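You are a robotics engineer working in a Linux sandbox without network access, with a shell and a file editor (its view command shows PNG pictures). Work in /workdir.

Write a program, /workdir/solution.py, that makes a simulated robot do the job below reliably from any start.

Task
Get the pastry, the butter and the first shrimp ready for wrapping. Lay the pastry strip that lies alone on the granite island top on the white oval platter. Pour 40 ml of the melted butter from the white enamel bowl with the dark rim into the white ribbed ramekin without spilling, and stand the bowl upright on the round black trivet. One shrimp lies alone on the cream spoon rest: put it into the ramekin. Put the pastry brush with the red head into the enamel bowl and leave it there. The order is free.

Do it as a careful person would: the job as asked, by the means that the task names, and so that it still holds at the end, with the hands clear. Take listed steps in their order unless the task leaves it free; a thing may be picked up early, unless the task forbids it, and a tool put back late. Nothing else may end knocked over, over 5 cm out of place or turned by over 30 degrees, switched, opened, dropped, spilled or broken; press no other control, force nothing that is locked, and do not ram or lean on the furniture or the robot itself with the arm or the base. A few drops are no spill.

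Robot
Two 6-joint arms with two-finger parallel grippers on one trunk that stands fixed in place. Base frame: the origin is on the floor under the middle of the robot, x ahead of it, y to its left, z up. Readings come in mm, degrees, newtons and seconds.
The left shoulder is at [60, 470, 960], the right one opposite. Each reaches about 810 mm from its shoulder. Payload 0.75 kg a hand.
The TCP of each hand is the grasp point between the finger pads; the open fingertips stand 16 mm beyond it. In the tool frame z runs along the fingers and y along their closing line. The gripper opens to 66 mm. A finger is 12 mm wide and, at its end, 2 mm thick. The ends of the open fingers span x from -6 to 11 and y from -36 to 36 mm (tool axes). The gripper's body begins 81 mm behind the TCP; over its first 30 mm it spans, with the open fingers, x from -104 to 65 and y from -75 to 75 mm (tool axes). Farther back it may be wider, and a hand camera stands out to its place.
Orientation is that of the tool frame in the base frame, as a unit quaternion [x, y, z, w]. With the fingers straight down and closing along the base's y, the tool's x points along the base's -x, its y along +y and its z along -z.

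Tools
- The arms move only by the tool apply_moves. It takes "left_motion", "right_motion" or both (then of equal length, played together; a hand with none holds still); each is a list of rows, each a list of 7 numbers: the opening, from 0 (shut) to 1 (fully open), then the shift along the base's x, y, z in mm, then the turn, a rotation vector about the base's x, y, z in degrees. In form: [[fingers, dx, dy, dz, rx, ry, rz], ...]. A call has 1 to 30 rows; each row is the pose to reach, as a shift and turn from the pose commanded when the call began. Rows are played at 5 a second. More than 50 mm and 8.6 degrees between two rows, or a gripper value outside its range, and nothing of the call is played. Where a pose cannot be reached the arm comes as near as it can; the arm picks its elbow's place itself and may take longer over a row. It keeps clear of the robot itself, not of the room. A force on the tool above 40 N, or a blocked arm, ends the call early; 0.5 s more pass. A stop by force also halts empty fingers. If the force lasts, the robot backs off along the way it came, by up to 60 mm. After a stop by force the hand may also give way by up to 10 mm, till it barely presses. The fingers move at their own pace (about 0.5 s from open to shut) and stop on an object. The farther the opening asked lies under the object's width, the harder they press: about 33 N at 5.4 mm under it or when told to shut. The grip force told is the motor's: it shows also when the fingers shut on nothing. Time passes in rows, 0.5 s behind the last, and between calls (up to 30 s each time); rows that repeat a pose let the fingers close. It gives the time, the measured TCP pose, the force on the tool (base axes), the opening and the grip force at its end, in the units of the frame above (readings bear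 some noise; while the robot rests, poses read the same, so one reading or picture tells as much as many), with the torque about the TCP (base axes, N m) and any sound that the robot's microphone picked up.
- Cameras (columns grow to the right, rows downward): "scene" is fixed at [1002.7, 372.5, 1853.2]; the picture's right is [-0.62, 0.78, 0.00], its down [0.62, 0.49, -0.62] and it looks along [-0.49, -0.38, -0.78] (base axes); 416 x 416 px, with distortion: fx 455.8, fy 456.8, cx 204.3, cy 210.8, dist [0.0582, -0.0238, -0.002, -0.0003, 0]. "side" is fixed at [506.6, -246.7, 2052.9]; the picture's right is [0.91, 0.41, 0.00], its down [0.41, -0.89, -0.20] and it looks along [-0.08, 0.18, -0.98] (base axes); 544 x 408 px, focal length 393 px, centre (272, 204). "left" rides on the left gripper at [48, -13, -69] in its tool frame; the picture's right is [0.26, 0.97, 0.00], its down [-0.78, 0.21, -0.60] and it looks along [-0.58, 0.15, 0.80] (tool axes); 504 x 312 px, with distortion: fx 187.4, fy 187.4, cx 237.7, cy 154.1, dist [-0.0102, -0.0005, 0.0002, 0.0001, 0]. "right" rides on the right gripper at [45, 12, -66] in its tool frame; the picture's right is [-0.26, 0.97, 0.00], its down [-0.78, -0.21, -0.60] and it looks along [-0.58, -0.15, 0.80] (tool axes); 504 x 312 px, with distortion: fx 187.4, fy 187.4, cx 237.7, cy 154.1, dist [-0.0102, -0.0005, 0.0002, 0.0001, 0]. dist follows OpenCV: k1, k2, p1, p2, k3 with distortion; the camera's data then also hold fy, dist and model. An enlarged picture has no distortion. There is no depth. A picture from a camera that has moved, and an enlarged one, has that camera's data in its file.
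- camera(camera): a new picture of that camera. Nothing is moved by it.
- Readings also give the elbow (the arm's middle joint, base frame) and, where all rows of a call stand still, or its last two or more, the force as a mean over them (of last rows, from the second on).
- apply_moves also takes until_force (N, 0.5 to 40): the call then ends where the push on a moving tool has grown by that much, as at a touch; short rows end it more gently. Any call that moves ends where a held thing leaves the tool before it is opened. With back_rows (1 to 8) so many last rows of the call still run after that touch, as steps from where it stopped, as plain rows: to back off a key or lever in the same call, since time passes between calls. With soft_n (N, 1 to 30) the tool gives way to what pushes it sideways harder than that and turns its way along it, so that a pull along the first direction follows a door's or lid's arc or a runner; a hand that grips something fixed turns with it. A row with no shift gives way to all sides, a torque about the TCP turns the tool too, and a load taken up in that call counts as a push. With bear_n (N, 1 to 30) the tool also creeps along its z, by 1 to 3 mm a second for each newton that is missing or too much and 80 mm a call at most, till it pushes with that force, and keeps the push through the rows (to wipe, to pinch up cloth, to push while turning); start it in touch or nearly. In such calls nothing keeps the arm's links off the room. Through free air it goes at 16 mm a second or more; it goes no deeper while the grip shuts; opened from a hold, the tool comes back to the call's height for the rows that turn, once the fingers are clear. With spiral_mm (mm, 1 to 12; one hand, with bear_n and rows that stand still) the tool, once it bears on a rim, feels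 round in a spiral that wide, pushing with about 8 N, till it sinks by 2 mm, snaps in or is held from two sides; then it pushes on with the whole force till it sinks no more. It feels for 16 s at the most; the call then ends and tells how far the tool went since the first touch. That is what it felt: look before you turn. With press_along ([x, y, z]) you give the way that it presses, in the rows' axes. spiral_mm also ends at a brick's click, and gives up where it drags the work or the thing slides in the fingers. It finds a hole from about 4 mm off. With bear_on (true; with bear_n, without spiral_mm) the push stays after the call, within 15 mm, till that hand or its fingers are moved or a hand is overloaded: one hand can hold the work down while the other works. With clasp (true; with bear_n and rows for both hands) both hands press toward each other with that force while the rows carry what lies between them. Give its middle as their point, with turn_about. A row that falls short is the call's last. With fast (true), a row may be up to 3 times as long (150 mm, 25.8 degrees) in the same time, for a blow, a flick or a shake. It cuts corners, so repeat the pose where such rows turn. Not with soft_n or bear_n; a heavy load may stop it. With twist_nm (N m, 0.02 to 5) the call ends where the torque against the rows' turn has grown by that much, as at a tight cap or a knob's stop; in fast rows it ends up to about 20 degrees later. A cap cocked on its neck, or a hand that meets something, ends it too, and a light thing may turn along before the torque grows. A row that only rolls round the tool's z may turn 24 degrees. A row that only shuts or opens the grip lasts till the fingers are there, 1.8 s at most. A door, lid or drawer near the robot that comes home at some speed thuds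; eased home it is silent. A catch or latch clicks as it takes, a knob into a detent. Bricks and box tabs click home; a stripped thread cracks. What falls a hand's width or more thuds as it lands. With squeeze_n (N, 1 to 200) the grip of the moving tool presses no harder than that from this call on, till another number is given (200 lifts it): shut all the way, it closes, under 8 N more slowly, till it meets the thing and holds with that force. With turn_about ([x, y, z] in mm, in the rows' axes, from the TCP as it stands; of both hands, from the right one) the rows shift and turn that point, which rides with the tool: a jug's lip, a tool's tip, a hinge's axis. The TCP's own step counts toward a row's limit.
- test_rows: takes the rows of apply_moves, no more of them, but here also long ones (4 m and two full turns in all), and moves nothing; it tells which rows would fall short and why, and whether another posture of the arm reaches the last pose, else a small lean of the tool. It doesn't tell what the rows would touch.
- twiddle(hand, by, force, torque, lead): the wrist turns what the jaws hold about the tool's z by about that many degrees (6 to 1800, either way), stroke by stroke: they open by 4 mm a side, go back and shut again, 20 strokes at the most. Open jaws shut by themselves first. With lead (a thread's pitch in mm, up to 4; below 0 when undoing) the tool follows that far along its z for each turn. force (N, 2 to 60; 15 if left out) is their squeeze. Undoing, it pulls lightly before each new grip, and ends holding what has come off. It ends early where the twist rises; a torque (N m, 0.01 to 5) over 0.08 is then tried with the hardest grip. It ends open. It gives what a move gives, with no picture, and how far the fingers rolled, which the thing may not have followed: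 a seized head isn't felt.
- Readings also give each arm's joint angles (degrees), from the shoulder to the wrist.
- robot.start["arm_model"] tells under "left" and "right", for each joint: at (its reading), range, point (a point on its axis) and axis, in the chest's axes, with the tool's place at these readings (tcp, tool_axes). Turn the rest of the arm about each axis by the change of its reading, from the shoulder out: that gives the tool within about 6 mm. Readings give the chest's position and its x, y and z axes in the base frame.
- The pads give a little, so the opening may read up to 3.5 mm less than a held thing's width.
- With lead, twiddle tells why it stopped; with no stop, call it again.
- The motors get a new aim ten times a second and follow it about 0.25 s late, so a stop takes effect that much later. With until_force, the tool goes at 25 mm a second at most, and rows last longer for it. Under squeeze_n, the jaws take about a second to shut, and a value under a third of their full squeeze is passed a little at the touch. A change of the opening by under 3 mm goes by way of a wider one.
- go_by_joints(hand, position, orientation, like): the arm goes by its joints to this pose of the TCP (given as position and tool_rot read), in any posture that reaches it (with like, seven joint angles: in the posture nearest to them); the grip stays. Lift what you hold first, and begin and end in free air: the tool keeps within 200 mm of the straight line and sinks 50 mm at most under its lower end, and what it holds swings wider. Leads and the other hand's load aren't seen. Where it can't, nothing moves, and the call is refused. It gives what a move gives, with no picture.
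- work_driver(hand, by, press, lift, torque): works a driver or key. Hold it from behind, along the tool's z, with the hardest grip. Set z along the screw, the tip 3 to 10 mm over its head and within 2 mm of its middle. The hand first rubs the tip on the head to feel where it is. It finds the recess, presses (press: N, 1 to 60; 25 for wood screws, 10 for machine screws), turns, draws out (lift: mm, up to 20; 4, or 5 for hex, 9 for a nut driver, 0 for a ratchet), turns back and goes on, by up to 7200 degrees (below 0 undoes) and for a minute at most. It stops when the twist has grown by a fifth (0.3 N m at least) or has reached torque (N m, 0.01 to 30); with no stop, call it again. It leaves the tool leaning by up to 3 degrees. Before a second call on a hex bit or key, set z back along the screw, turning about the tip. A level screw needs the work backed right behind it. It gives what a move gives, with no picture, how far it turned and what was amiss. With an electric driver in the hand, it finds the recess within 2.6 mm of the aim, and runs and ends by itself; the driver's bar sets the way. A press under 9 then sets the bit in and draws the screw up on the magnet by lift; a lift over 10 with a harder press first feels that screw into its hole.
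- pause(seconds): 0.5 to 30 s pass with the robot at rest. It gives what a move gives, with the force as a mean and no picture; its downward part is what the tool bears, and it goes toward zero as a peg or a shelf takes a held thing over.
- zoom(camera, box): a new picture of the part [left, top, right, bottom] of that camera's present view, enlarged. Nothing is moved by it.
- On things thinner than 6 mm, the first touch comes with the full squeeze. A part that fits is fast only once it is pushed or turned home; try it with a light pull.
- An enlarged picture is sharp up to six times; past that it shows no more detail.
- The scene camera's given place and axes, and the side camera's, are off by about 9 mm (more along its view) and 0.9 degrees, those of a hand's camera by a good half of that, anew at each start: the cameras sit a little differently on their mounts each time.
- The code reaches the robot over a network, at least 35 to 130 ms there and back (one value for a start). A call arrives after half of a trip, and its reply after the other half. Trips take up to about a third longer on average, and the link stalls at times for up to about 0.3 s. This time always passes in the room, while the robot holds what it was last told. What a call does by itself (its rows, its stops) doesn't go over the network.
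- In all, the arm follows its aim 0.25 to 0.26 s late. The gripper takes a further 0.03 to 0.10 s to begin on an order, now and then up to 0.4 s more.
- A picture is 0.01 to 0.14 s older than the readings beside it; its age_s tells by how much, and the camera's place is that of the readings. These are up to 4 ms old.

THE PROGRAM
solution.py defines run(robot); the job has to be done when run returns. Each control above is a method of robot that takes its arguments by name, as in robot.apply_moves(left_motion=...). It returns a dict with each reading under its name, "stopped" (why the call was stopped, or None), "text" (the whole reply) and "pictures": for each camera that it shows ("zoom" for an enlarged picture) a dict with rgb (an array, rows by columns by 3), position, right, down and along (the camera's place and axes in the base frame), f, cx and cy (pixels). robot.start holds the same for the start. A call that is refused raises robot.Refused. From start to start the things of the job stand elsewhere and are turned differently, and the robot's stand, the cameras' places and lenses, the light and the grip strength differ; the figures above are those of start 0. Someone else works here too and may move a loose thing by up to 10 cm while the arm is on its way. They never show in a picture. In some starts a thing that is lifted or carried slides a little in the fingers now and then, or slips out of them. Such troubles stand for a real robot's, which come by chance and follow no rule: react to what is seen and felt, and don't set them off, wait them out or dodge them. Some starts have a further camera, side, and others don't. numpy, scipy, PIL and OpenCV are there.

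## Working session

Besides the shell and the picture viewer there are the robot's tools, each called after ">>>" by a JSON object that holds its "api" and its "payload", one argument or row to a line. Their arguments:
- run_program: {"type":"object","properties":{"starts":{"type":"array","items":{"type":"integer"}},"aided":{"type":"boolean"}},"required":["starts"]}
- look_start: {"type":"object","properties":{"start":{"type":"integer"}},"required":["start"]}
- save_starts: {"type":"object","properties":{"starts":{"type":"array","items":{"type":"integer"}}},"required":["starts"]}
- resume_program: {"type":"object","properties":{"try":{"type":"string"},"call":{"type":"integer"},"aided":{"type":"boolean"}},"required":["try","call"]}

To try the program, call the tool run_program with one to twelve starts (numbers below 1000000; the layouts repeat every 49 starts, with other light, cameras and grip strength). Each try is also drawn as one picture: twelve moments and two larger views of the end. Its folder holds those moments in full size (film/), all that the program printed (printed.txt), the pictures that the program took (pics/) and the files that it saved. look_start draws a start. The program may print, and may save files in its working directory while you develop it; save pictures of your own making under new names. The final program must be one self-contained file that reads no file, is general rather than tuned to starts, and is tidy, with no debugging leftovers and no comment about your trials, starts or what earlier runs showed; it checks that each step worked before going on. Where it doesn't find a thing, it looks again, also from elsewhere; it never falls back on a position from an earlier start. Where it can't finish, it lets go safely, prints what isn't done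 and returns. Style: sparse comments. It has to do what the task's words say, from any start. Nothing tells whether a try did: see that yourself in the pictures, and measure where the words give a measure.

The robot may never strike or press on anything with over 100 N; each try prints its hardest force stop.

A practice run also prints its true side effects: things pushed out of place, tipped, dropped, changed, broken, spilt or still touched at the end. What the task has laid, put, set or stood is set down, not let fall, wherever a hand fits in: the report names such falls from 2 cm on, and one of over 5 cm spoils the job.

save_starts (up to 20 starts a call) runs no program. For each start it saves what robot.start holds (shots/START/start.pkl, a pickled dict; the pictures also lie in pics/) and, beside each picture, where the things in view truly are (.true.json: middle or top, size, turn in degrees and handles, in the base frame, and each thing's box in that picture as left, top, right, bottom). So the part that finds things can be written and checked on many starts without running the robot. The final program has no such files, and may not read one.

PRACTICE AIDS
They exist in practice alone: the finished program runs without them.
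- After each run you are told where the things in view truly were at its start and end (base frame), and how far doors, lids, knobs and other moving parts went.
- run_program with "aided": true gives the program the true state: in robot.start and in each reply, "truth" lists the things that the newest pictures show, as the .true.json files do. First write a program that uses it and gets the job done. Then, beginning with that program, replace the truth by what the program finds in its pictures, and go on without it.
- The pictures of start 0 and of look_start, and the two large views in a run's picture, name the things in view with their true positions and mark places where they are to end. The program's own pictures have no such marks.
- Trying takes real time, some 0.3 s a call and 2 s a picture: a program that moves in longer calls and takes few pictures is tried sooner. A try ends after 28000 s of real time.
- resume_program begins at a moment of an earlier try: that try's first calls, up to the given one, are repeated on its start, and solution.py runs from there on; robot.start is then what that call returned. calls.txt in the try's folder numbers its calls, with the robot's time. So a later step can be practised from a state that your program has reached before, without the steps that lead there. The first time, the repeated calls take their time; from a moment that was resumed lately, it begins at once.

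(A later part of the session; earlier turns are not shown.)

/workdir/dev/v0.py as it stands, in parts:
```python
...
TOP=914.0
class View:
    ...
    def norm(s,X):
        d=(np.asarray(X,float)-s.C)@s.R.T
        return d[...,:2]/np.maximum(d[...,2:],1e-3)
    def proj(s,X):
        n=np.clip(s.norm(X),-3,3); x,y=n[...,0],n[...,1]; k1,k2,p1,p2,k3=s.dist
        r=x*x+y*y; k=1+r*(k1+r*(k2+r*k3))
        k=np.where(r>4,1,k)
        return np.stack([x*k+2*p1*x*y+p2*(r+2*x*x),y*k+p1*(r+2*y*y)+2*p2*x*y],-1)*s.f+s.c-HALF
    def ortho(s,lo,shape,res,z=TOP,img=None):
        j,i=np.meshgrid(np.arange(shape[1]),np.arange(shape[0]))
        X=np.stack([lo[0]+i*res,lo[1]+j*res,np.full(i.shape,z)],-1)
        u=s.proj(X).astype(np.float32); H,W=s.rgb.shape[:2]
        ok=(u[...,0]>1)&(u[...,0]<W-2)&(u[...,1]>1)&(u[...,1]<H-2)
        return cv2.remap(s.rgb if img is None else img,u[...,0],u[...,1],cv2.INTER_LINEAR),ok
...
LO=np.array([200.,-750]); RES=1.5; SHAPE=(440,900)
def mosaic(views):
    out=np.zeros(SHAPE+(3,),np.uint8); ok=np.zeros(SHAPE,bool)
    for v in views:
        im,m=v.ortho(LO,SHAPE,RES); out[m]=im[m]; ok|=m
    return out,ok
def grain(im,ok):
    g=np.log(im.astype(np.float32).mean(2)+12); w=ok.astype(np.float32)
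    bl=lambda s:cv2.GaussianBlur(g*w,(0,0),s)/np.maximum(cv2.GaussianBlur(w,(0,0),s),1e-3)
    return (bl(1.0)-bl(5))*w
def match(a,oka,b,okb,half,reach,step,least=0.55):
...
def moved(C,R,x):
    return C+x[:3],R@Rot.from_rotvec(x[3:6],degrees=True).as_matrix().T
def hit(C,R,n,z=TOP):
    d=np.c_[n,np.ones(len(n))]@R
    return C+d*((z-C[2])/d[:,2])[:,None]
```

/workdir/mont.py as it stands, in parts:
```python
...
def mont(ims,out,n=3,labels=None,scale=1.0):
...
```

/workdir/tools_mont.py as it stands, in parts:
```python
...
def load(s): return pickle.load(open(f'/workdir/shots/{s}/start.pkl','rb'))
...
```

View /tmp/m.png

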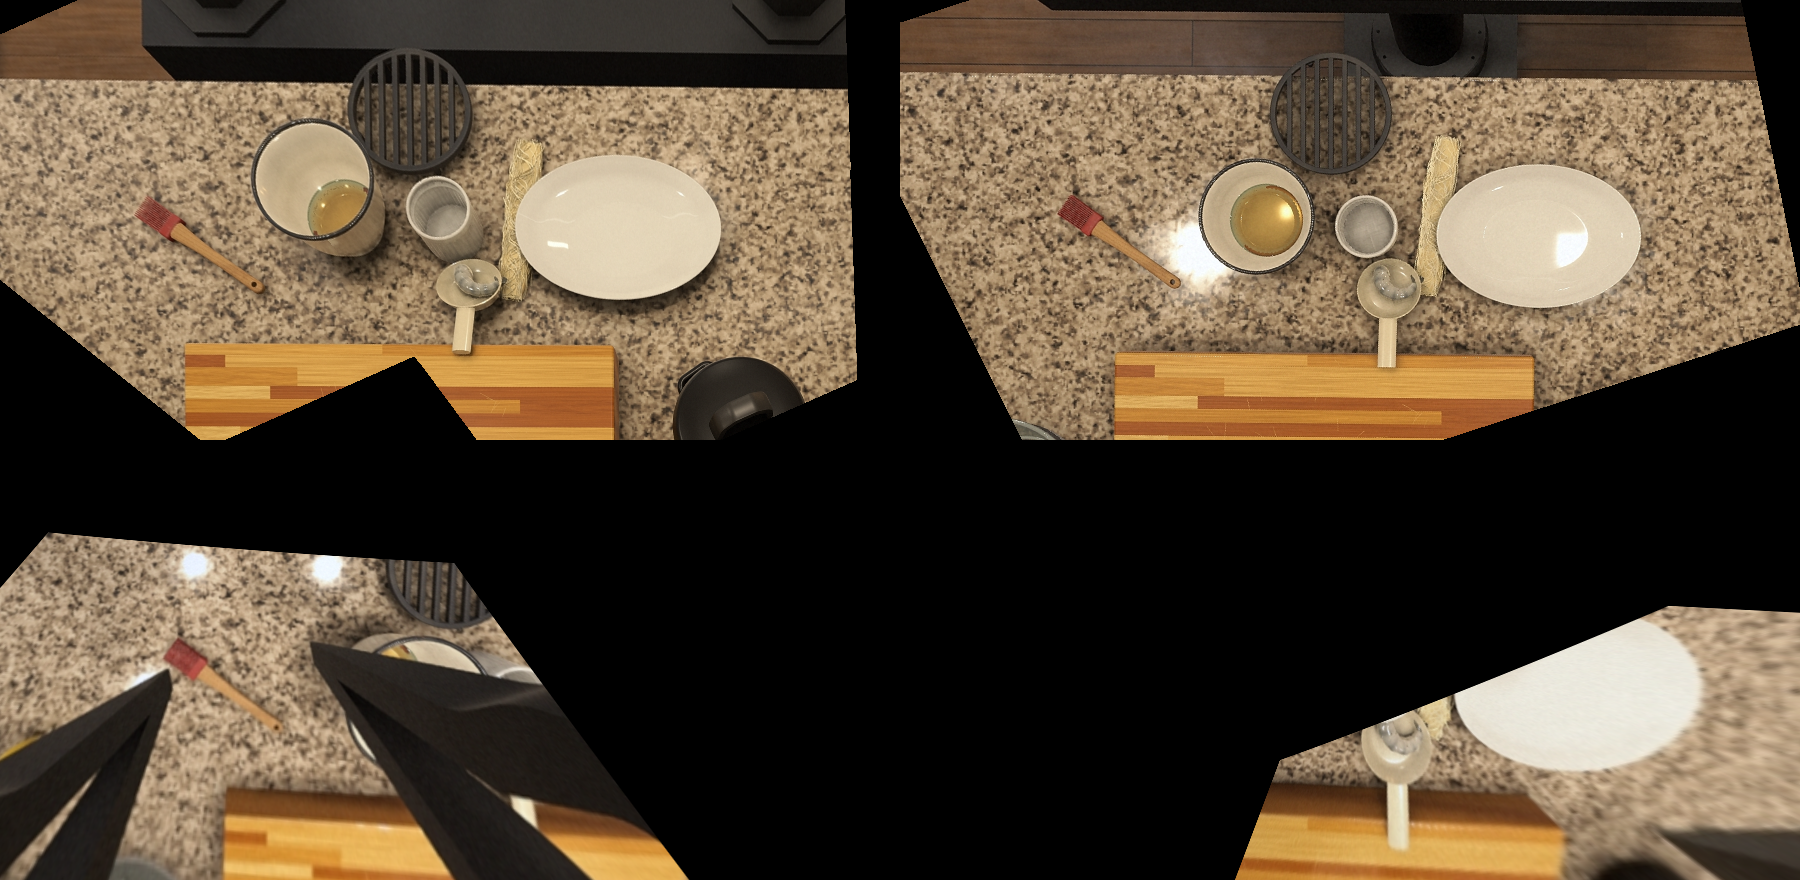

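```bash
cd /workdir/dev; cat > t2.py <<'E'
from v0 import *
def ransac_h(P,Q,tol):
    if len(P)<8: return np.zeros(len(P),bool)
    H,m=cv2.findHomography(P[:,:2],Q[:,:2],cv2.RANSAC,tol,maxIters=3000)
    return m.ravel()>0 if m is not None else np.zeros(len(P),bool)
def calib(D):
    V={c:[View(p) for p in D['tiles'][c]] for c in D['tiles']}
    for it in range(2):
        M={c:mosaic(V[c]) for c in V}
        P,Q,S=match(grain(*M['scene']),M['scene'][1],grain(*M['side']),M['side'][1],14,45 if it==0 else 4,16,0.75)
        m=ransac_h(P,Q,1.0); P,Q=P[m],Q[m]
        a,b=V['scene'][0],V['side'][0]; na,nb=a.norm(P),b.norm(Q)
        def res(x):
            A=hit(*moved(a.C0,a.R0,x[:6]),na); B=hit(*moved(b.C0,b.R0,x[6:]),nb)
            return np.r_[(A-B)[:,:2].ravel()/0.3,x/np.array([6,6,6,.5,.5,.5]*2)]
        r=least_squares(res,np.zeros(12),loss='soft_l1',f_scale=3)
        for c,x in(('scene',r.x[:6]),('side',r.x[6:])):
            for v in V[c]: v.C,v.R=moved(v.C0,v.R0,x)
        print(len(P),np.round(r.x,2),np.std(r.fun[:-12])*0.3)
    return V
def locate(v,G,okG):
    for it,(half,reach,step,tol) in enumerate([(12,45,12,4),(10,5,10,1.5),(10,3,10,1.0)]):
        dark=cv2.blur(v.rgb.max(2),(7,7))<45
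        im,ok=v.ortho(LO,SHAPE,RES)
        g=np.meshgrid(np.arange(SHAPE[1]),np.arange(SHAPE[0])); d=np.hypot(LO[0]+g[1]*RES-v.C[0],LO[1]+g[0]*RES-v.C[1]); hh=v.C[2]-TOP
        ok&=(d*d+hh*hh)/hh/v.f[0]<5
        P,Q,S=match(grain(im,ok),ok,G,okG,half,reach,step,0.6)
        m=ransac_h(P,Q,tol); P,Q=P[m],Q[m]
        if len(P)<10: return None
        n=v.norm(P)
        def res(x):
            C,R=moved(v.C0,v.R0,x); d=(Q-C)@R.T
            return np.r_[((d[:,:2]/d[:,2:]-n)*v.f[0]/0.3).ravel(),x/np.array([15,15,15,4,4,4])]
        r=least_squares(res,np.zeros(6),loss='soft_l1',f_scale=2)
        v.C,v.R=moved(v.C0,v.R0,r.x)
    return r.x,len(P),np.std(r.fun[:-6])*0.3,np.sqrt(np.diag(np.linalg.inv(r.jac.T@r.jac)))
if __name__=='__main__':
  for run in sys.argv[1:]:
    D=pickle.load(open(f'/workdir/runs/{run}/data.pkl','rb'))
    V=calib(D); im,ok=mosaic(V['side']); G=grain(im,ok); out=[]
    for s in D['shots']:
        v=View(s['pic']); r=locate(v,G,ok); h=s['h']
        if r is None: print(h,s['tag'],None); continue
        p=np.array(s['rd'][h+'_position']); dR=Rot.from_rotvec(r[0][3:],degrees=True)
        pt=v.C+dR.apply(p-v.C0)
        out.append(dict(h=h,rd=s['rd'],C=v.C,R=v.R,C0=v.C0,R0=v.R0,sd=r[3],cmd=s['cmd']))
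        if run==sys.argv[1]: print(h,s['tag'].ljust(30),'dp',np.round(pt-p,1),'dr',np.round(r[0][3:],2),r[1],round(r[2],2),np.round(r[3].max(),1),'trail',np.round(p-s['cmd'][0],1))
    pickle.dump(out,open(f'/tmp/loc_{run}.pkl','wb'))
E
time python3 t2.py 007_start3 007_start5 007_start8
```

```text
456 [ -4.03   1.62   5.69   0.77  -0.24  -0.51   4.03  -1.62 -10.14  -0.09
  -0.07   0.25] 0.15763316120571602
450 [-3.8   1.84  6.88  0.77 -0.23 -0.51  3.8  -1.84 -8.15 -0.09 -0.04  0.25] 0.13115500223810117
left start                          dp [  6.8   5.1 -10.1] dr [ 3.06 -0.11  0.29] 349 0.08 0.3 trail [-0.1 -0.4  0. ]
left park                           dp [  7.3   6.6 -10.2] dr [ 3.06 -0.06  0.28] 233 0.09 0.4 trail [2.6 0.5 0.1]
right start                          dp [-6.3  2.5 -1. ] dr [ 0.17 -2.41  1.07] 308 0.11 0.4 trail [ 0.1  0.1 -0.1]
right park                           dp [-6.1 -4.2  0.8] dr [-1.59 -1.72  1.05] 329 0.1 0.3 trail [ 1.4 -1.2  1.9]
right [ 430. -400. 1130.] 0 0        dp [-5.4 -3.3  0.4] dr [-1.29 -2.02  1.31] 524 0.09 0.1 trail [-2.5 -3.2  0.7]
right [ 450. -400. 1060.] 0 0        dp [-5.4 -3.6  0.6] dr [-1.39 -2.04  1.66] 416 0.11 0.1 trail [-2.  -2.   4.6]
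right [ 450. -400. 1060.] 0 60       dp [-9.9  2.7  0.6] dr [-1.47 -2.13  1.7 ] 385 0.15 0.1 trail [-1.  -1.3  1.7]
right [ 450. -400. 1060.] 0 0        dp [-5.4 -3.8  0.6] dr [-1.37 -2.01  1.67] 419 0.11 0.1 trail [-1.8 -1.2  1.5]
right [ 450. -400. 1060.] 0 -60      dp [ 2.1 -2.8  0.7] dr [-1.43 -1.91  1.67] 268 0.16 0.1 trail [-2.5 -2.   0.5]
right [ 450. -400. 1060.] 0 0        dp [-5.4 -3.7  0.5] dr [-1.33 -2.01  1.68] 414 0.11 0.1 trail [-0.6 -1.8 -1.7]
right [ 500. -400. 1060.] 20 0       dp [-6.8 -3.4  1.1] dr [-1.91 -2.12  1.76] 273 0.13 0.1 trail [ 0.5 -0.7 -9.8]
right [ 500. -350. 1080.] 20 0       dp [-5.8 -3.1  0.7] dr [-1.74 -2.29  1.62] 259 0.15 0.2 trail [-3.5 -3.2 -1.5]
right [ 500. -400. 1060.] 20 0       dp [-6.9 -3.1  1.1] dr [-1.91 -2.12  1.77] 268 0.12 0.1 trail [ 0.8 -0.2 -9.9]
right [ 500. -450. 1060.] 20 0       dp [-7.8 -3.5  1.2] dr [-2.09 -1.86  1.78] 318 0.18 0.1 trail [ 1.7 -0.9 -9.1]
right [ 500. -400. 1060.] 20 0       dp [-6.8 -3.2  1.1] dr [-1.93 -2.11  1.73] 277 0.12 0.1 trail [-1.7 -1.6 -5.4]
right [ 500. -400. 1010.] 20 0       dp [-7.  -3.   1.1] dr [-1.93 -2.12  1.96] 225 0.16 0.1 trail [-1.5 -1.7  4.1]
right [ 500. -400.  970.] 20 0       dp [-7.1 -2.7  1.3] dr [-1.85 -2.1   2.19] 143 0.22 0.1 trail [-2.1 -1.8  4.4]
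right [ 500. -400.  950.] 20 0       dp [-7.3 -2.5  1.6] dr [-1.77 -2.04  2.35] 95 0.35 0.1 trail [-2.3 -1.9  3.9]
right [ 500. -400. 1100.] 20 0       dp [-6.7 -3.2  0.9] dr [-1.92 -2.09  1.56] 314 0.12 0.2 trail [  0.1  -1.5 -12.3]
right [ 500. -200. 1100.] 20 0       dp [-3.6 -2.   0.4] dr [-1.05 -2.65  1.37] 101 0.15 0.3 trail [-2.3 -2.7 -1.5]
right [ 550.  -50. 1100.] 45 0       dp [-3.9 -1.4 -0. ] dr [-1.05 -2.93  1.2 ] 51 0.11 0.9 trail [-2.1 -2.6 -5.9]
right [ 600.   -0. 1100.] 55 0       dp [ 16.9   1.6 -13.1] dr [ 1.06 -1.67  2.79] 16 0.22 3.5 trail [-0.6 -2.8 -6.7]
right [ 550.  -50. 1100.] 45 0       dp [-4.3 -1.6 -0.2] dr [-1.   -3.07  1.34] 52 0.15 0.8 trail [  2.1   3.9 -27.4]
right [ 550.  -50. 1100.] 45 60      dp [-10.9   2.4  -2.1] dr [-1.05 -3.1   1.25] 58 0.74 0.8 trail [  2.6   1.1 -25.9]
right [ 550.  -50. 1100.] 45 -60     dp [0.2 1.6 4.8] dr [-1.11 -2.98  1.18] 42 0.11 1.0 trail [ -0.1   0.7 -15. ]
right [ 450. -400. 1100.] 0 0        dp [-5.5 -3.4  0.5] dr [-1.32 -2.06  1.49] 454 0.1 0.1 trail [ 2.7  0.  -7.9]
left [ 430.  400. 1130.] 0 0        dp [ 6.6  2.5 -9.6] dr [ 3.13 -0.61 -0.07] 388 0.1 0.2 trail [-3.   0.8 -2.3]
left [ 450.  400. 1060.] 0 0        dp [ 6.7  2.4 -9.4] dr [ 3.24 -0.61 -0.7 ] 319 0.12 0.1 trail [-2.4 -0.4  2.6]
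left [ 450.  400. 1060.] 0 60       dp [ 3.9  0.2 -9.3] dr [ 3.21 -0.68 -0.72] 218 0.14 0.1 trail [-1.9 -0.2 -1.1]
left [ 450.  400. 1060.] 0 0        dp [ 6.4  2.5 -9.4] dr [ 3.26 -0.64 -0.73] 313 0.11 0.1 trail [-1.5  0.5 -1.1]
left [ 450.  400. 1060.] 0 -60      dp [ 6.   6.  -8.9] dr [ 3.16 -0.53 -0.7 ] 232 0.14 0.2 trail [-2.3  0.8 -1.4]
left [ 450.  400. 1060.] 0 0        dp [ 6.4  2.6 -9.4] dr [ 3.26 -0.64 -0.74] 310 0.1 0.1 trail [-1.  -0.3 -1.8]
left [ 500.  400. 1060.] 20 0       dp [ 8.7  0.  -8. ] dr [ 3.07 -0.53 -0.99] 226 0.1 0.2 trail [  2.1  -1.  -13.3]
left [ 500.  350. 1080.] 20 0       dp [ 8.7 -0.3 -7.7] dr [ 3.01 -0.82 -0.73] 256 0.11 0.2 trail [-2.3  1.4 -4.2]
left [ 500.  400. 1060.] 20 0       dp [ 8.7 -0.1 -7.7] dr [ 3.08 -0.52 -0.99] 225 0.1 0.2 trail [  1.8  -1.3 -13.7]
left [ 500.  450. 1060.] 20 0       dp [ 9.   0.6 -7.2] dr [ 3.08 -0.17 -1.  ] 197 0.12 0.2 trail [  1.1  -1.9 -13.7]
left [ 500.  400. 1060.] 20 0       dp [ 8.7 -0.  -7.7] dr [ 3.11 -0.52 -0.99] 231 0.11 0.2 trail [ -3.4   1.8 -11.8]
left [ 500.  400. 1010.] 20 0       dp [ 9.  -0.5 -7.4] dr [ 2.99 -0.48 -1.37] 212 0.15 0.1 trail [-2.3  1.2  1.1]
left [500. 400. 970.] 20 0          dp [ 8.6 -1.4 -7.1] dr [ 2.9  -0.49 -1.75] 145 0.2 0.1 trail [-2.2  1.   0.9]
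left [500. 400. 950.] 20 0          dp [ 8.7 -1.6 -7.4] dr [ 2.82 -0.48 -1.95] 110 0.24 0.1 trail [-2.   0.8  1.6]
left [ 500.  400. 1100.] 20 0       dp [ 8.8  0.3 -7.8] dr [ 3.06 -0.5  -0.64] 236 0.09 0.2 trail [  1.1   0.7 -16.2]
left [ 500.  200. 1100.] 20 0       dp [ 7.1 -2.6 -8.4] dr [ 2.68 -1.55 -0.23] 179 0.15 0.2 trail [-2.   1.2 -4.6]
left [ 550.   50. 1100.] 45 0       dp [ 5.2 -7.8 -5.7] dr [ 2.21 -1.77 -0.37] 83 0.11 0.6 trail [-1.4  0.7 -9. ]
left [ 600.    0. 1100.] 55 0       dp [11.5 -7.1 -9.1] dr [ 1.03 -1.09 -0.89] 16 0.13 3.5 trail [  0.3   0.4 -10.2]
left [ 550.   50. 1100.] 45 0       dp [ 4.9 -7.7 -5.6] dr [ 2.24 -1.74 -0.49] 84 0.15 0.5 trail [  2.6  -5.3 -29.7]
left [ 550.   50. 1100.] 45 60      dp [ 2.3 -8.3 -7.7] dr [ 2.08 -1.77 -0.49] 62 0.2 0.5 trail [  0.9  -3.3 -26.2]
left [ 550.   50. 1100.] 45 -60     dp [ 7.  -4.8 -5.6] dr [ 2.26 -1.47 -0.41] 47 0.13 0.8 trail [  1.9  -1.5 -24.3]
left [ 450.  400. 1100.] 0 0        dp [ 6.3  1.9 -9.3] dr [ 3.22 -0.62 -0.4 ] 337 0.11 0.2 trail [  3.8  -1.6 -11.9]
378 [ 1.96 -2.7  -2.91  0.12 -0.85 -0.   -1.96  2.7  -5.64  0.19  0.39  0.31] 0.1621669470933605
340 [ 2.79 -2.55 -1.36  0.12 -0.88 -0.01 -2.79  2.55 -3.83  0.19  0.36  0.31] 0.11686940605209231
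331 [ 0.7  -0.42 -2.45 -0.1   0.92  0.04 -0.7   0.42 -4.59  0.27  0.5   0.01] 0.17778341577026316
368 [ 0.99 -0.31 -1.95 -0.11  0.93  0.04 -0.99  0.31 -3.88  0.26  0.49  0.01] 0.1508949076155754
left [ 600.    0. 1100.] 55 0 None
real	0m52.979s
user	0m51.106s
sys	0m2.882s
```

```bash
cd /workdir/dev; cat > t3.py <<'E'
from v0 import *
np.set_printoptions(linewidth=200,suppress=True,precision=2)
def chain(model,q,chest):
    R=np.eye(3); t=np.zeros(3); ax=[]; pt=[]
    for a,p,q0,qq in zip(model['axis'],model['point'],model['at'],q):
        a=np.array(a,float); p=np.array(p,float)
        if not a.any(): continue
        ax.append(R@a); pt.append(R@p+t+chest)
        r=Rot.from_rotvec(a/np.linalg.norm(a)*(qq-q0),degrees=True).as_matrix()
        t=t+R@(p-r@p); R=R@r
    return np.array(ax),np.array(pt),R@np.array(model['tcp'])+t+chest,R@np.array(model['tool_axes']).T
def design(s,model):
    h=s['h']; ax,pt,tcp,Rt=chain(model,s['rd'][h+'_joint angles'],np.array([0,0,960.]))
    C=s['C0']; k=np.pi/180
    col=lambda a,p:np.r_[k*np.cross(a,C-p),a]
    J=[col(a,p) for a,p in zip(ax,pt)]
    masses=[((pt[1]+pt[2])/2,0.8,2),((pt[2]+pt[4])/2,0.8,3),(tcp-Rt[:,2]*120,0.8,6)]
    tau=[sum(m*9.8e-3*np.cross(c-pt[i],[0,0,-1])@ax[i] for c,m,n in masses if n>i) for i in range(6)]
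    cols=J+[J[i]*tau[i] for i in(1,2,3,4)]
    cols+=[np.r_[Rt[:,i],0,0,0] for i in range(3)]+[np.r_[0,0,0,Rt[:,i]] for i in range(3)]
    cols+=[np.r_[np.eye(3)[i],0,0,0] for i in range(3)]+[col(np.eye(3)[i],pt[1]) for i in range(3)]
    return np.array(cols).T,np.linalg.norm(tcp-s['rd'][h+'_position'])
prior=np.r_[[2]*6,[.5]*4,[3]*3,[.5]*3,[6]*3,[.5]*3]
if __name__=='__main__':
  for run in ['007_start3','007_start5','007_start8']:
    L=pickle.load(open(f'/tmp/loc_{run}.pkl','rb')); D=pickle.load(open(f'/workdir/runs/{run}/data.pkl','rb'))
    for h in('left','right'):
        A=[];Y=[];W=[];E=[]
        for s in L:
            if s['h']!=h or s['sd'].max()>2: continue
            a,e=design(s,D['start']['arm_model'][h]); A.append(a); E.append(e)
            Y.append(np.r_[s['C']-s['C0'],Rot.from_matrix(s['R'].T@s['R0']).as_rotvec(degrees=True)])
            W.append(1/np.hypot(2*s['sd'],[.3]*3+[.05]*3))
        A,Y,W=np.array(A),np.array(Y),np.array(W)
        M=np.r_[(A*W[:,:,None]).reshape(-1,A.shape[2]),np.diag(1/prior)]
        x=np.linalg.lstsq(M,np.r_[(Y*W).ravel(),0*prior],rcond=None)[0]
        r=Y-A@x
        print(run,h,'fk',max(E),'\n off',x[:6],'sag',x[6:10],'mount',x[10:16],'base',x[16:],'\n rms',r.std(0),'max',abs(r).max(0))
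        if run=='007_start3' and h=='right': print(r)
E
python3 t3.py
```

```text
007_start3 left fk 0.7817174325759688 
 off [ 1.31 -0.28  0.49 -2.97 -0.13  0.61] sag [ 0.   -0.01 -0.    0.05] mount [-3.47 -0.91  8.44 -0.09  0.02  0.02] base [ 4.97  3.18 -1.12  0.22 -0.13 -0.08] 
 rms [0.23 0.21 0.29 0.03 0.05 0.02] max [0.68 0.56 0.66 0.1  0.23 0.07]
007_start3 right fk 0.6973521273271596 
 off [ 0.27  0.14  0.17 -1.63 -1.8  -1.53] sag [-0.02  0.01  0.02 -0.01] mount [ 4.16 -6.26 -3.13 -0.17 -0.05  0.08] base [-8.18  5.37 -2.16 -0.23 -0.2   0.02] 
 rms [0.22 0.39 0.28 0.03 0.05 0.04] max [0.72 1.21 0.64 0.06 0.16 0.13]
[[ 0.22 -0.15 -0.58  0.01 -0.04 -0.  ]
 [ 0.62  0.22  0.64 -0.01 -0.02 -0.08]
 [-0.11 -0.1  -0.15  0.03  0.02  0.  ]
 [ 0.03 -0.03 -0.03  0.01  0.    0.  ]
 [-0.16  0.22 -0.21  0.01  0.05  0.01]
 [ 0.05 -0.22 -0.05  0.01  0.03 -0.  ]
 [ 0.04  0.1   0.27  0.01 -0.03  0.  ]
 [-0.07 -0.13 -0.12  0.05  0.02 -0.01]
 [-0.   -0.02  0.02 -0.02 -0.02 -0.01]
 [ 0.09 -0.05 -0.23 -0.03 -0.03 -0.  ]
 [-0.11  0.17  0.07 -0.02 -0.03 -0.01]
 [ 0.05 -0.01  0.12  0.01  0.03  0.01]
 [ 0.08  0.14  0.05 -0.02 -0.03 -0.02]
 [-0.01  0.11  0.02 -0.01 -0.03 -0.01]
 [ 0.03  0.22  0.21  0.02 -0.02  0.01]
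 [-0.06  0.06  0.55  0.06  0.04  0.06]
 [ 0.07  0.17 -0.1  -0.04 -0.01 -0.01]
 [-0.17 -0.32 -0.23 -0.03 -0.06  0.  ]
 [ 0.72 -0.91  0.01 -0.02  0.16  0.07]
 [ 0.23 -1.21 -0.45  0.    0.01  0.13]
 [-0.1  -0.7  -0.25 -0.04  0.12  0.08]
 [ 0.12 -0.92 -0.46  0.02 -0.01  0.07]
 [-0.21 -0.09 -0.22  0.   -0.02  0.01]]
007_start5 left fk 1.2919033200272658 
 off [ 0.88 -0.59  0.23 -3.17  0.52 -0.24] sag [ 0.02 -0.04  0.   -0.05] mount [-1.3  -0.78  0.69  0.16 -0.42  0.04] base [-0.8  -5.99  1.53  0.29  0.49 -0.06] 
 rms [1.21 0.72 0.49 0.13 0.28 0.1 ] max [6.01 3.34 1.31 0.62 1.34 0.49]
007_start5 right fk 0.7637012768560321 
 off [ 0.3  -0.1  -0.31 -0.87  1.06  2.5 ] sag [-0.01  0.03  0.01  0.05] mount [-4.72 -0.92  2.29  0.22 -0.71  0.14] base [ 2.49 -1.51 -0.73 -0.11  0.22  0.02] 
 rms [0.44 0.27 0.52 0.04 0.13 0.03] max [1.62 0.83 1.86 0.15 0.54 0.14]
007_start8 left fk 0.8423369910385121 
 off [-0.34  0.47 -0.27  1.67 -0.73 -2.25] sag [ 0.01 -0.07 -0.    0.05] mount [-1.22 -3.32  2.07 -0.2   0.07  0.23] base [-5.16  9.83 -0.42 -0.16 -0.29  0.02] 
 rms [0.31 0.36 0.32 0.05 0.1  0.06] max [1.03 1.41 1.12 0.13 0.43 0.26]
007_start8 right fk 0.7529845424083752 
 off [ 0.33  0.3  -0.65 -1.8   1.1   3.09] sag [-0.01  0.12  0.   -0.15] mount [ 1.88  5.88 -2.72 -0.36 -0.17  0.08] base [-0.9   7.36 -0.88 -0.09 -0.08  0.02] 
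 rms [0.29 0.38 0.31 0.07 0.05 0.03] max [1.05 1.28 0.91 0.3  0.14 0.13]
```

```bash
cd /workdir/dev; cat > t4.py <<'E'
from t3 import *
import matplotlib
E
python3 -c "import matplotlib" ; cat > t4.py <<'E'
from t3 import *
for run in ['007_start3','007_start5','007_start8']:
  D=pickle.load(open(f'/workdir/runs/{run}/data.pkl','rb'))
  for h in('left','right'):
    E=[];T=[];Q=[]
    for s in D['shots']:
        if s['h']!=h: continue
        rd=s['rd']; ax,pt,tcp,Rt=chain(D['start']['arm_model'][h],rd[h+'_joint angles'],np.array([0,0,960.]))
        J=np.array([np.r_[np.cross(a,tcp-p)*np.pi/180,a] for a,p in zip(ax,pt)]).T
        e=np.linalg.solve(J,np.r_[s['cmd'][0]-rd[h+'_position'],(Rot.from_quat(s['cmd'][1])*Rot.from_quat(rd[h+'_tool_rot']).inv()).as_rotvec(degrees=True)])
        F=np.array(rd[h+'_mean force']); M=np.array(rd[h+'_moment'])
        tau=np.array([a@(np.cross(tcp-p,F)*1e-3+M) for a,p in zip(ax,pt)])
        E.append(e);T.append(tau);Q.append(np.delete(rd[h+'_joint angles'],2))
    E,T,Q=np.array(E),np.array(T),np.array(Q)
    if run=='007_start3':
        for i in range(1,len(E)): print(np.round(Q[i]-Q[i-1]).astype(int),E[i],T[i])
    print(run,h)
    for i in range(6):
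        c=np.polyfit(T[:,i],E[:,i],1); print(i,c,np.std(E[:,i]-np.polyval(c,T[:,i])).round(2),end=' | ')
    print()
E
python3 t4.py
```

```text
[  0 -11  11   0   0   0] [ 0.27 -0.81  0.55 -0.12 -0.32  0.11] [-0.06  0.1  -3.62 -0.04 -1.77  0.02]
[ 11  34 -26   0  -8   0] [ 0.04  0.77 -1.44 -0.    0.67 -0.24] [-0.31  1.45  5.31 -0.06  2.93 -0.  ]
[  0   2  10   0 -12   0] [-0.07  0.6  -0.29 -0.1  -0.07  0.3 ] [ 0.25 -2.41 -2.4   0.12 -0.1  -0.06]
[  0   0   0   0   0 -60] [ 0.21  0.28 -0.58 -0.57  0.16 -0.18] [ 0.13 -0.62 -0.05 -0.01  0.33  0.05]
[ 0  0  0 -1  0 60] [-0.02  0.23 -0.51  0.1   0.16  0.25] [-0.01 -0.55  0.37 -0.12  0.66 -0.02]
[ 0  0  0  0  0 60] [-0.2   0.15 -0.47  0.5  -0.17  0.1 ] [-0.36  1.29  4.87 -0.08  2.58 -0.02]
[  0   0   0   0   0 -60] [-0.13  0.19 -0.59  0.11  0.39 -0.32] [ 0.19 -0.14  0.58  0.01  0.43  0.  ]
[ -1  -2   6   0 -23   0] [-0.06 -1.74  0.08 -0.06 -0.21 -0.02] [ 0.36 -0.48 -5.49  0.09 -3.48 -0.01]
[ 6  0 -5  0  3  0] [ 0.1   0.46 -1.37 -0.01  0.79 -0.09] [-0.24  1.69  5.13 -0.06  2.89  0.02]
[-6  0  5  0 -4  0] [-0.05 -1.62 -0.17 -0.19  0.05  0.13] [ 0.36 -0.7  -5.61  0.12 -3.48  0.04]
[-6 -1  1  0  0  0] [-0.23 -1.52 -0.33 -0.02  0.03  0.08] [ 0.47 -0.5  -5.37  0.19 -3.39 -0.  ]
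[6 0 0 0 0 0] [ 0.19 -0.38 -1.45 -0.07  0.31  0.  ] [-0.23  2.3   3.89 -0.18  2.08 -0.  ]
[ 0  0  8  0 -9  0] [ 0.13  0.68 -0.74 -0.05  0.4   0.08] [-0.13 -2.59 -2.66 -0.1  -0.46 -0.01]
[ 0  2  6  0 -7  0] [ 0.1   0.64 -0.75 -0.04  0.45  0.06] [-0.07 -2.7  -2.72 -0.07 -0.47 -0.03]
[ 0  1  2  0 -4  0] [ 0.13  0.65 -0.63 -0.21  0.33  0.19] [-0.08 -2.74 -2.66 -0.11 -0.45 -0.06]
[  0  -2 -23   0  28   0] [ 0.15 -1.16 -1.25 -0.09  0.66  0.07] [-0.13  3.63  3.29 -0.14  0.51 -0.02]
[ 23  14 -21   0   6   0] [ 0.03  0.49 -1.57 -0.07  0.73 -0.05] [-0.35  2.98  6.97 -0.1   4.6   0.04]
[  9  13 -12   0 -26   0] [-0.04  0.13 -1.53  0.04  0.49  0.01] [-0.49  2.69  6.63 -0.04  5.39  0.04]
[  0  22 -34   0   2   0] [  0.03   9.04 -19.83   0.03  10.19  -0.06] [-0.31 -1.28 -0.15 -0.03  0.83  0.01]
[  0 -20  34   0  -3   0] [-0.23 -2.17 -1.05  0.11  1.24  0.01] [ 0.3  -1.17 -6.49  0.17 -5.79  0.05]
[  0   0  -1   1   1 -60] [ 0.02 -1.93 -0.58 -0.76  0.    0.41] [0.4  5.13 5.03 0.02 2.43 0.  ]
[  0   0   0  -2   0 121] [-0.22 -1.79 -0.5   0.91 -0.12 -0.58] [-0.35  4.51  4.77 -0.16  2.45 -0.04]
[-30 -24  25   1  43 -60] [-0.13 -1.34 -0.48  0.    0.67 -0.32] [ 0.39 -0.49 -5.4   0.29 -4.28  0.02]
007_start3 left
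0 [-0.13  0.  ] 0.14 | 1 [-0.27  0.1 ] 2.04 | 2 [-0.06 -1.46] 3.86 | 3 [-0.55 -0.04] 0.29 | 4 [0.04 0.69] 2.01 | 5 [-0.45  0.  ] 0.21 | 
[-50 -34  36   0  -3 -50] [ 0.74 -0.52  0.73 -0.37 -0.45  0.38] [ 0.12  0.03 -3.08  0.09 -1.87  0.09]
[ 11  34 -27   0  -7   0] [ 0.85  0.48 -0.49 -0.85 -0.16  0.25] [-0.19  1.44  4.96 -0.18  3.16  0.05]
[  0   2  11   0 -13   0] [ 0.57  0.77 -0.14 -0.66 -0.13  0.69] [ 0.23 -1.95 -1.82  0.04  0.02 -0.02]
[ 1  0  0 -1  0 60] [-0.02  0.45 -0.26  0.36  0.13  0.27] [ 0.19 -0.35  0.9  -0.03  0.64 -0.05]
[  0   0   0   1   0 -60] [ 0.3   0.41 -0.25 -0.34 -0.13 -0.02] [ 0.02 -0.18  1.16 -0.05  0.71  0.04]
[  0   1   0   0   1 -61] [ 0.67 -0.18  0.32 -0.88 -1.2   0.66] [0.33 0.19 1.72 0.03 1.19 0.02]
[ 0  0  0  0 -1 60] [ 0.55 -0.18 -0.09 -0.61 -0.26  0.91] [-0.2  -0.84 -2.46 -0.01 -1.23 -0.02]
[ -1  -3   7   0 -23   0] [ 0.44 -1.17 -0.05 -0.81 -0.39  0.75] [ 0.31  0.24 -2.93  0.07 -2.08 -0.02]
[ 6  0 -5  0  4  0] [ 0.65  0.73 -1.18 -0.87  0.27  0.92] [-0.24  1.76  5.42 -0.1   3.04 -0.03]
[-6  0  6  0 -4  0] [ 0.44 -1.09 -0.22 -0.96 -0.06  1.04] [ 0.18 -0.42 -5.07  0.22 -3.22  0.02]
[-7 -1  1  0  0  0] [ 0.59 -1.24  0.1  -1.11 -0.21  1.02] [ 0.23 -0.47 -5.1   0.05 -3.39 -0.  ]
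[6 0 0 0 0 0] [ 0.56 -0.17 -0.66 -0.93  0.02  0.91] [-0.16  2.29  4.04 -0.04  1.68 -0.01]
[ 0  0  8  0 -9  0] [ 0.6   0.61 -0.05 -1.06 -0.3   1.02] [-0.24 -2.47 -2.54 -0.02 -0.48  0.01]
[ 0  2  6  0 -7  0] [ 0.53  0.81 -0.24 -0.95 -0.3   0.91] [-0.18 -2.36 -2.41 -0.02 -0.45  0.01]
[ 0  1  2  0 -4  0] [ 0.54  0.84 -0.4  -1.01 -0.18  1.01] [-0.08 -2.42 -2.57  0.01 -0.57  0.04]
[  0  -2 -24   0  28   0] [ 0.61 -0.94 -0.8  -0.96  0.02  0.84] [-0.1   3.13  3.16  0.01  0.7  -0.02]
[ 23  14 -21   0   6   0] [ 0.34  0.58 -1.1  -0.56  0.14  0.36] [-0.21  2.71  6.38 -0.08  4.4   0.05]
[  9  13 -12   1 -26   0] [ 0.36  0.31 -1.14 -1.17 -0.31  0.64] [-0.42  2.45  6.14 -0.    4.98  0.11]
[  0  21 -34   0   2   0] [  0.44  10.23 -21.42  -1.4   10.45   0.96] [-0.2  -0.93  0.06 -0.14  0.91 -0.04]
[  0 -19  34   0  -3   0] [ 0.11 -2.05 -0.73 -1.01  0.55  0.78] [ 0.29  0.34 -3.94 -0.01 -4.08 -0.08]
[ 0  0  1 -1  0 60] [ 0.01 -1.51 -1.45  0.26  0.9   0.17] [-0.17 -0.66 -4.79  0.   -4.08  0.  ]
[   0    0   -2    2    2 -121] [ 0.32 -1.49  0.72 -1.4  -1.58  0.88] [0.27 3.79 5.37 0.06 3.45 0.01]
[-30 -24  26  -1  42  60] [ 0.23 -1.3   0.23 -0.34 -0.28  0.45] [ 0.27  0.75 -1.91 -0.02 -2.24 -0.03]
007_start3 right
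0 [-0.19  0.44] 0.23 | 1 [-0.31  0.26] 2.2 | 2 [-0.05 -1.19] 4.25 | 3 [-0.09 -0.73] 0.45 | 4 [-0.    0.27] 2.18 | 5 [-2.04  0.67] 0.32 | 
007_start5 left
0 [-0.09  0.8 ] 0.36 | 1 [-0.16 -0.07] 1.26 | 2 [-0.11 -0.36] 2.01 | 3 [-0.1  -1.19] 0.52 | 4 [ 0.05 -0.44] 1.13 | 5 [0.1  1.03] 0.54 | 
007_start5 right
0 [0.02 0.72] 0.3 | 1 [-0.28  0.29] 1.65 | 2 [-0.01 -0.94] 3.2 | 3 [ 0.31 -1.01] 0.34 | 4 [-0.04 -0.18] 1.56 | 5 [-4.36  0.98] 0.4 | 
007_start8 left
0 [-0.16 -0.04] 0.16 | 1 [-0.49  0.35] 2.04 | 2 [ 0.03 -1.6 ] 4.3 | 3 [-0.38 -0.  ] 0.34 | 4 [-0.05  0.79] 2.22 | 5 [-1.14 -0.05] 0.27 | 
007_start8 right
0 [-0.23  0.6 ] 0.25 | 1 [-0.43  0.68] 3.68 | 2 [-0.02 -1.99] 7.56 | 3 [-0.12 -0.91] 0.46 | 4 [-0.02  0.71] 3.9 | 5 [0.36 0.83] 0.4 | Traceback (most recent call last):
  File "<string>", line 1, in <module>
    import matplotlib
ModuleNotFoundError: No module named 'matplotlib'
```

```bash
cd /workdir/dev; cat > t5.py <<'E'
from v0 import *
sys.path.insert(0,'/workdir'); from mont import mont
D=pickle.load(open('/workdir/runs/007_start5/data.pkl','rb'))
ims=[]
for h,w,p,q,pic in D['tips']:
    v=View(pic); im=pic['rgb'][:,:,::-1].copy(); im=(255*(im/255.)**0.7).astype(np.uint8); R=Rot.from_quat(q)
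    print(h,w,v.f,v.c,np.round(R.inv().apply(v.C-p),1))
    for sg in(-1,1):
        for x,z in((-6,16),(6,16),(0,0)):
            u=v.proj(p+R.apply([x,sg*w/2,z])); cv2.circle(im,(int(u[0]),int(u[1])),2,(0,0,255) if z else (0,255,0),-1)
    ims.append(im)
mont(ims,'/tmp/m.png',3)
E
python3 t5.py
```

```text
right 0.0 [469.6 469.6] [220.8 217.2] [ 48.   12.8 -70.6]
right 33.0 [469.6 469.6] [220.8 217.2] [ 47.9  12.9 -70.6]
right 66.0 [469.6 469.6] [220.8 217.2] [ 48.2  12.5 -70.8]
left 0.0 [469.6 469.6] [220.8 217.2] [ 46.2 -11.  -69. ]
left 33.0 [469.6 469.6] [220.8 217.2] [ 46.4 -11.2 -68.9]
left 66.0 [469.6 469.6] [220.8 217.2] [ 46.4 -11.1 -68.9]
```

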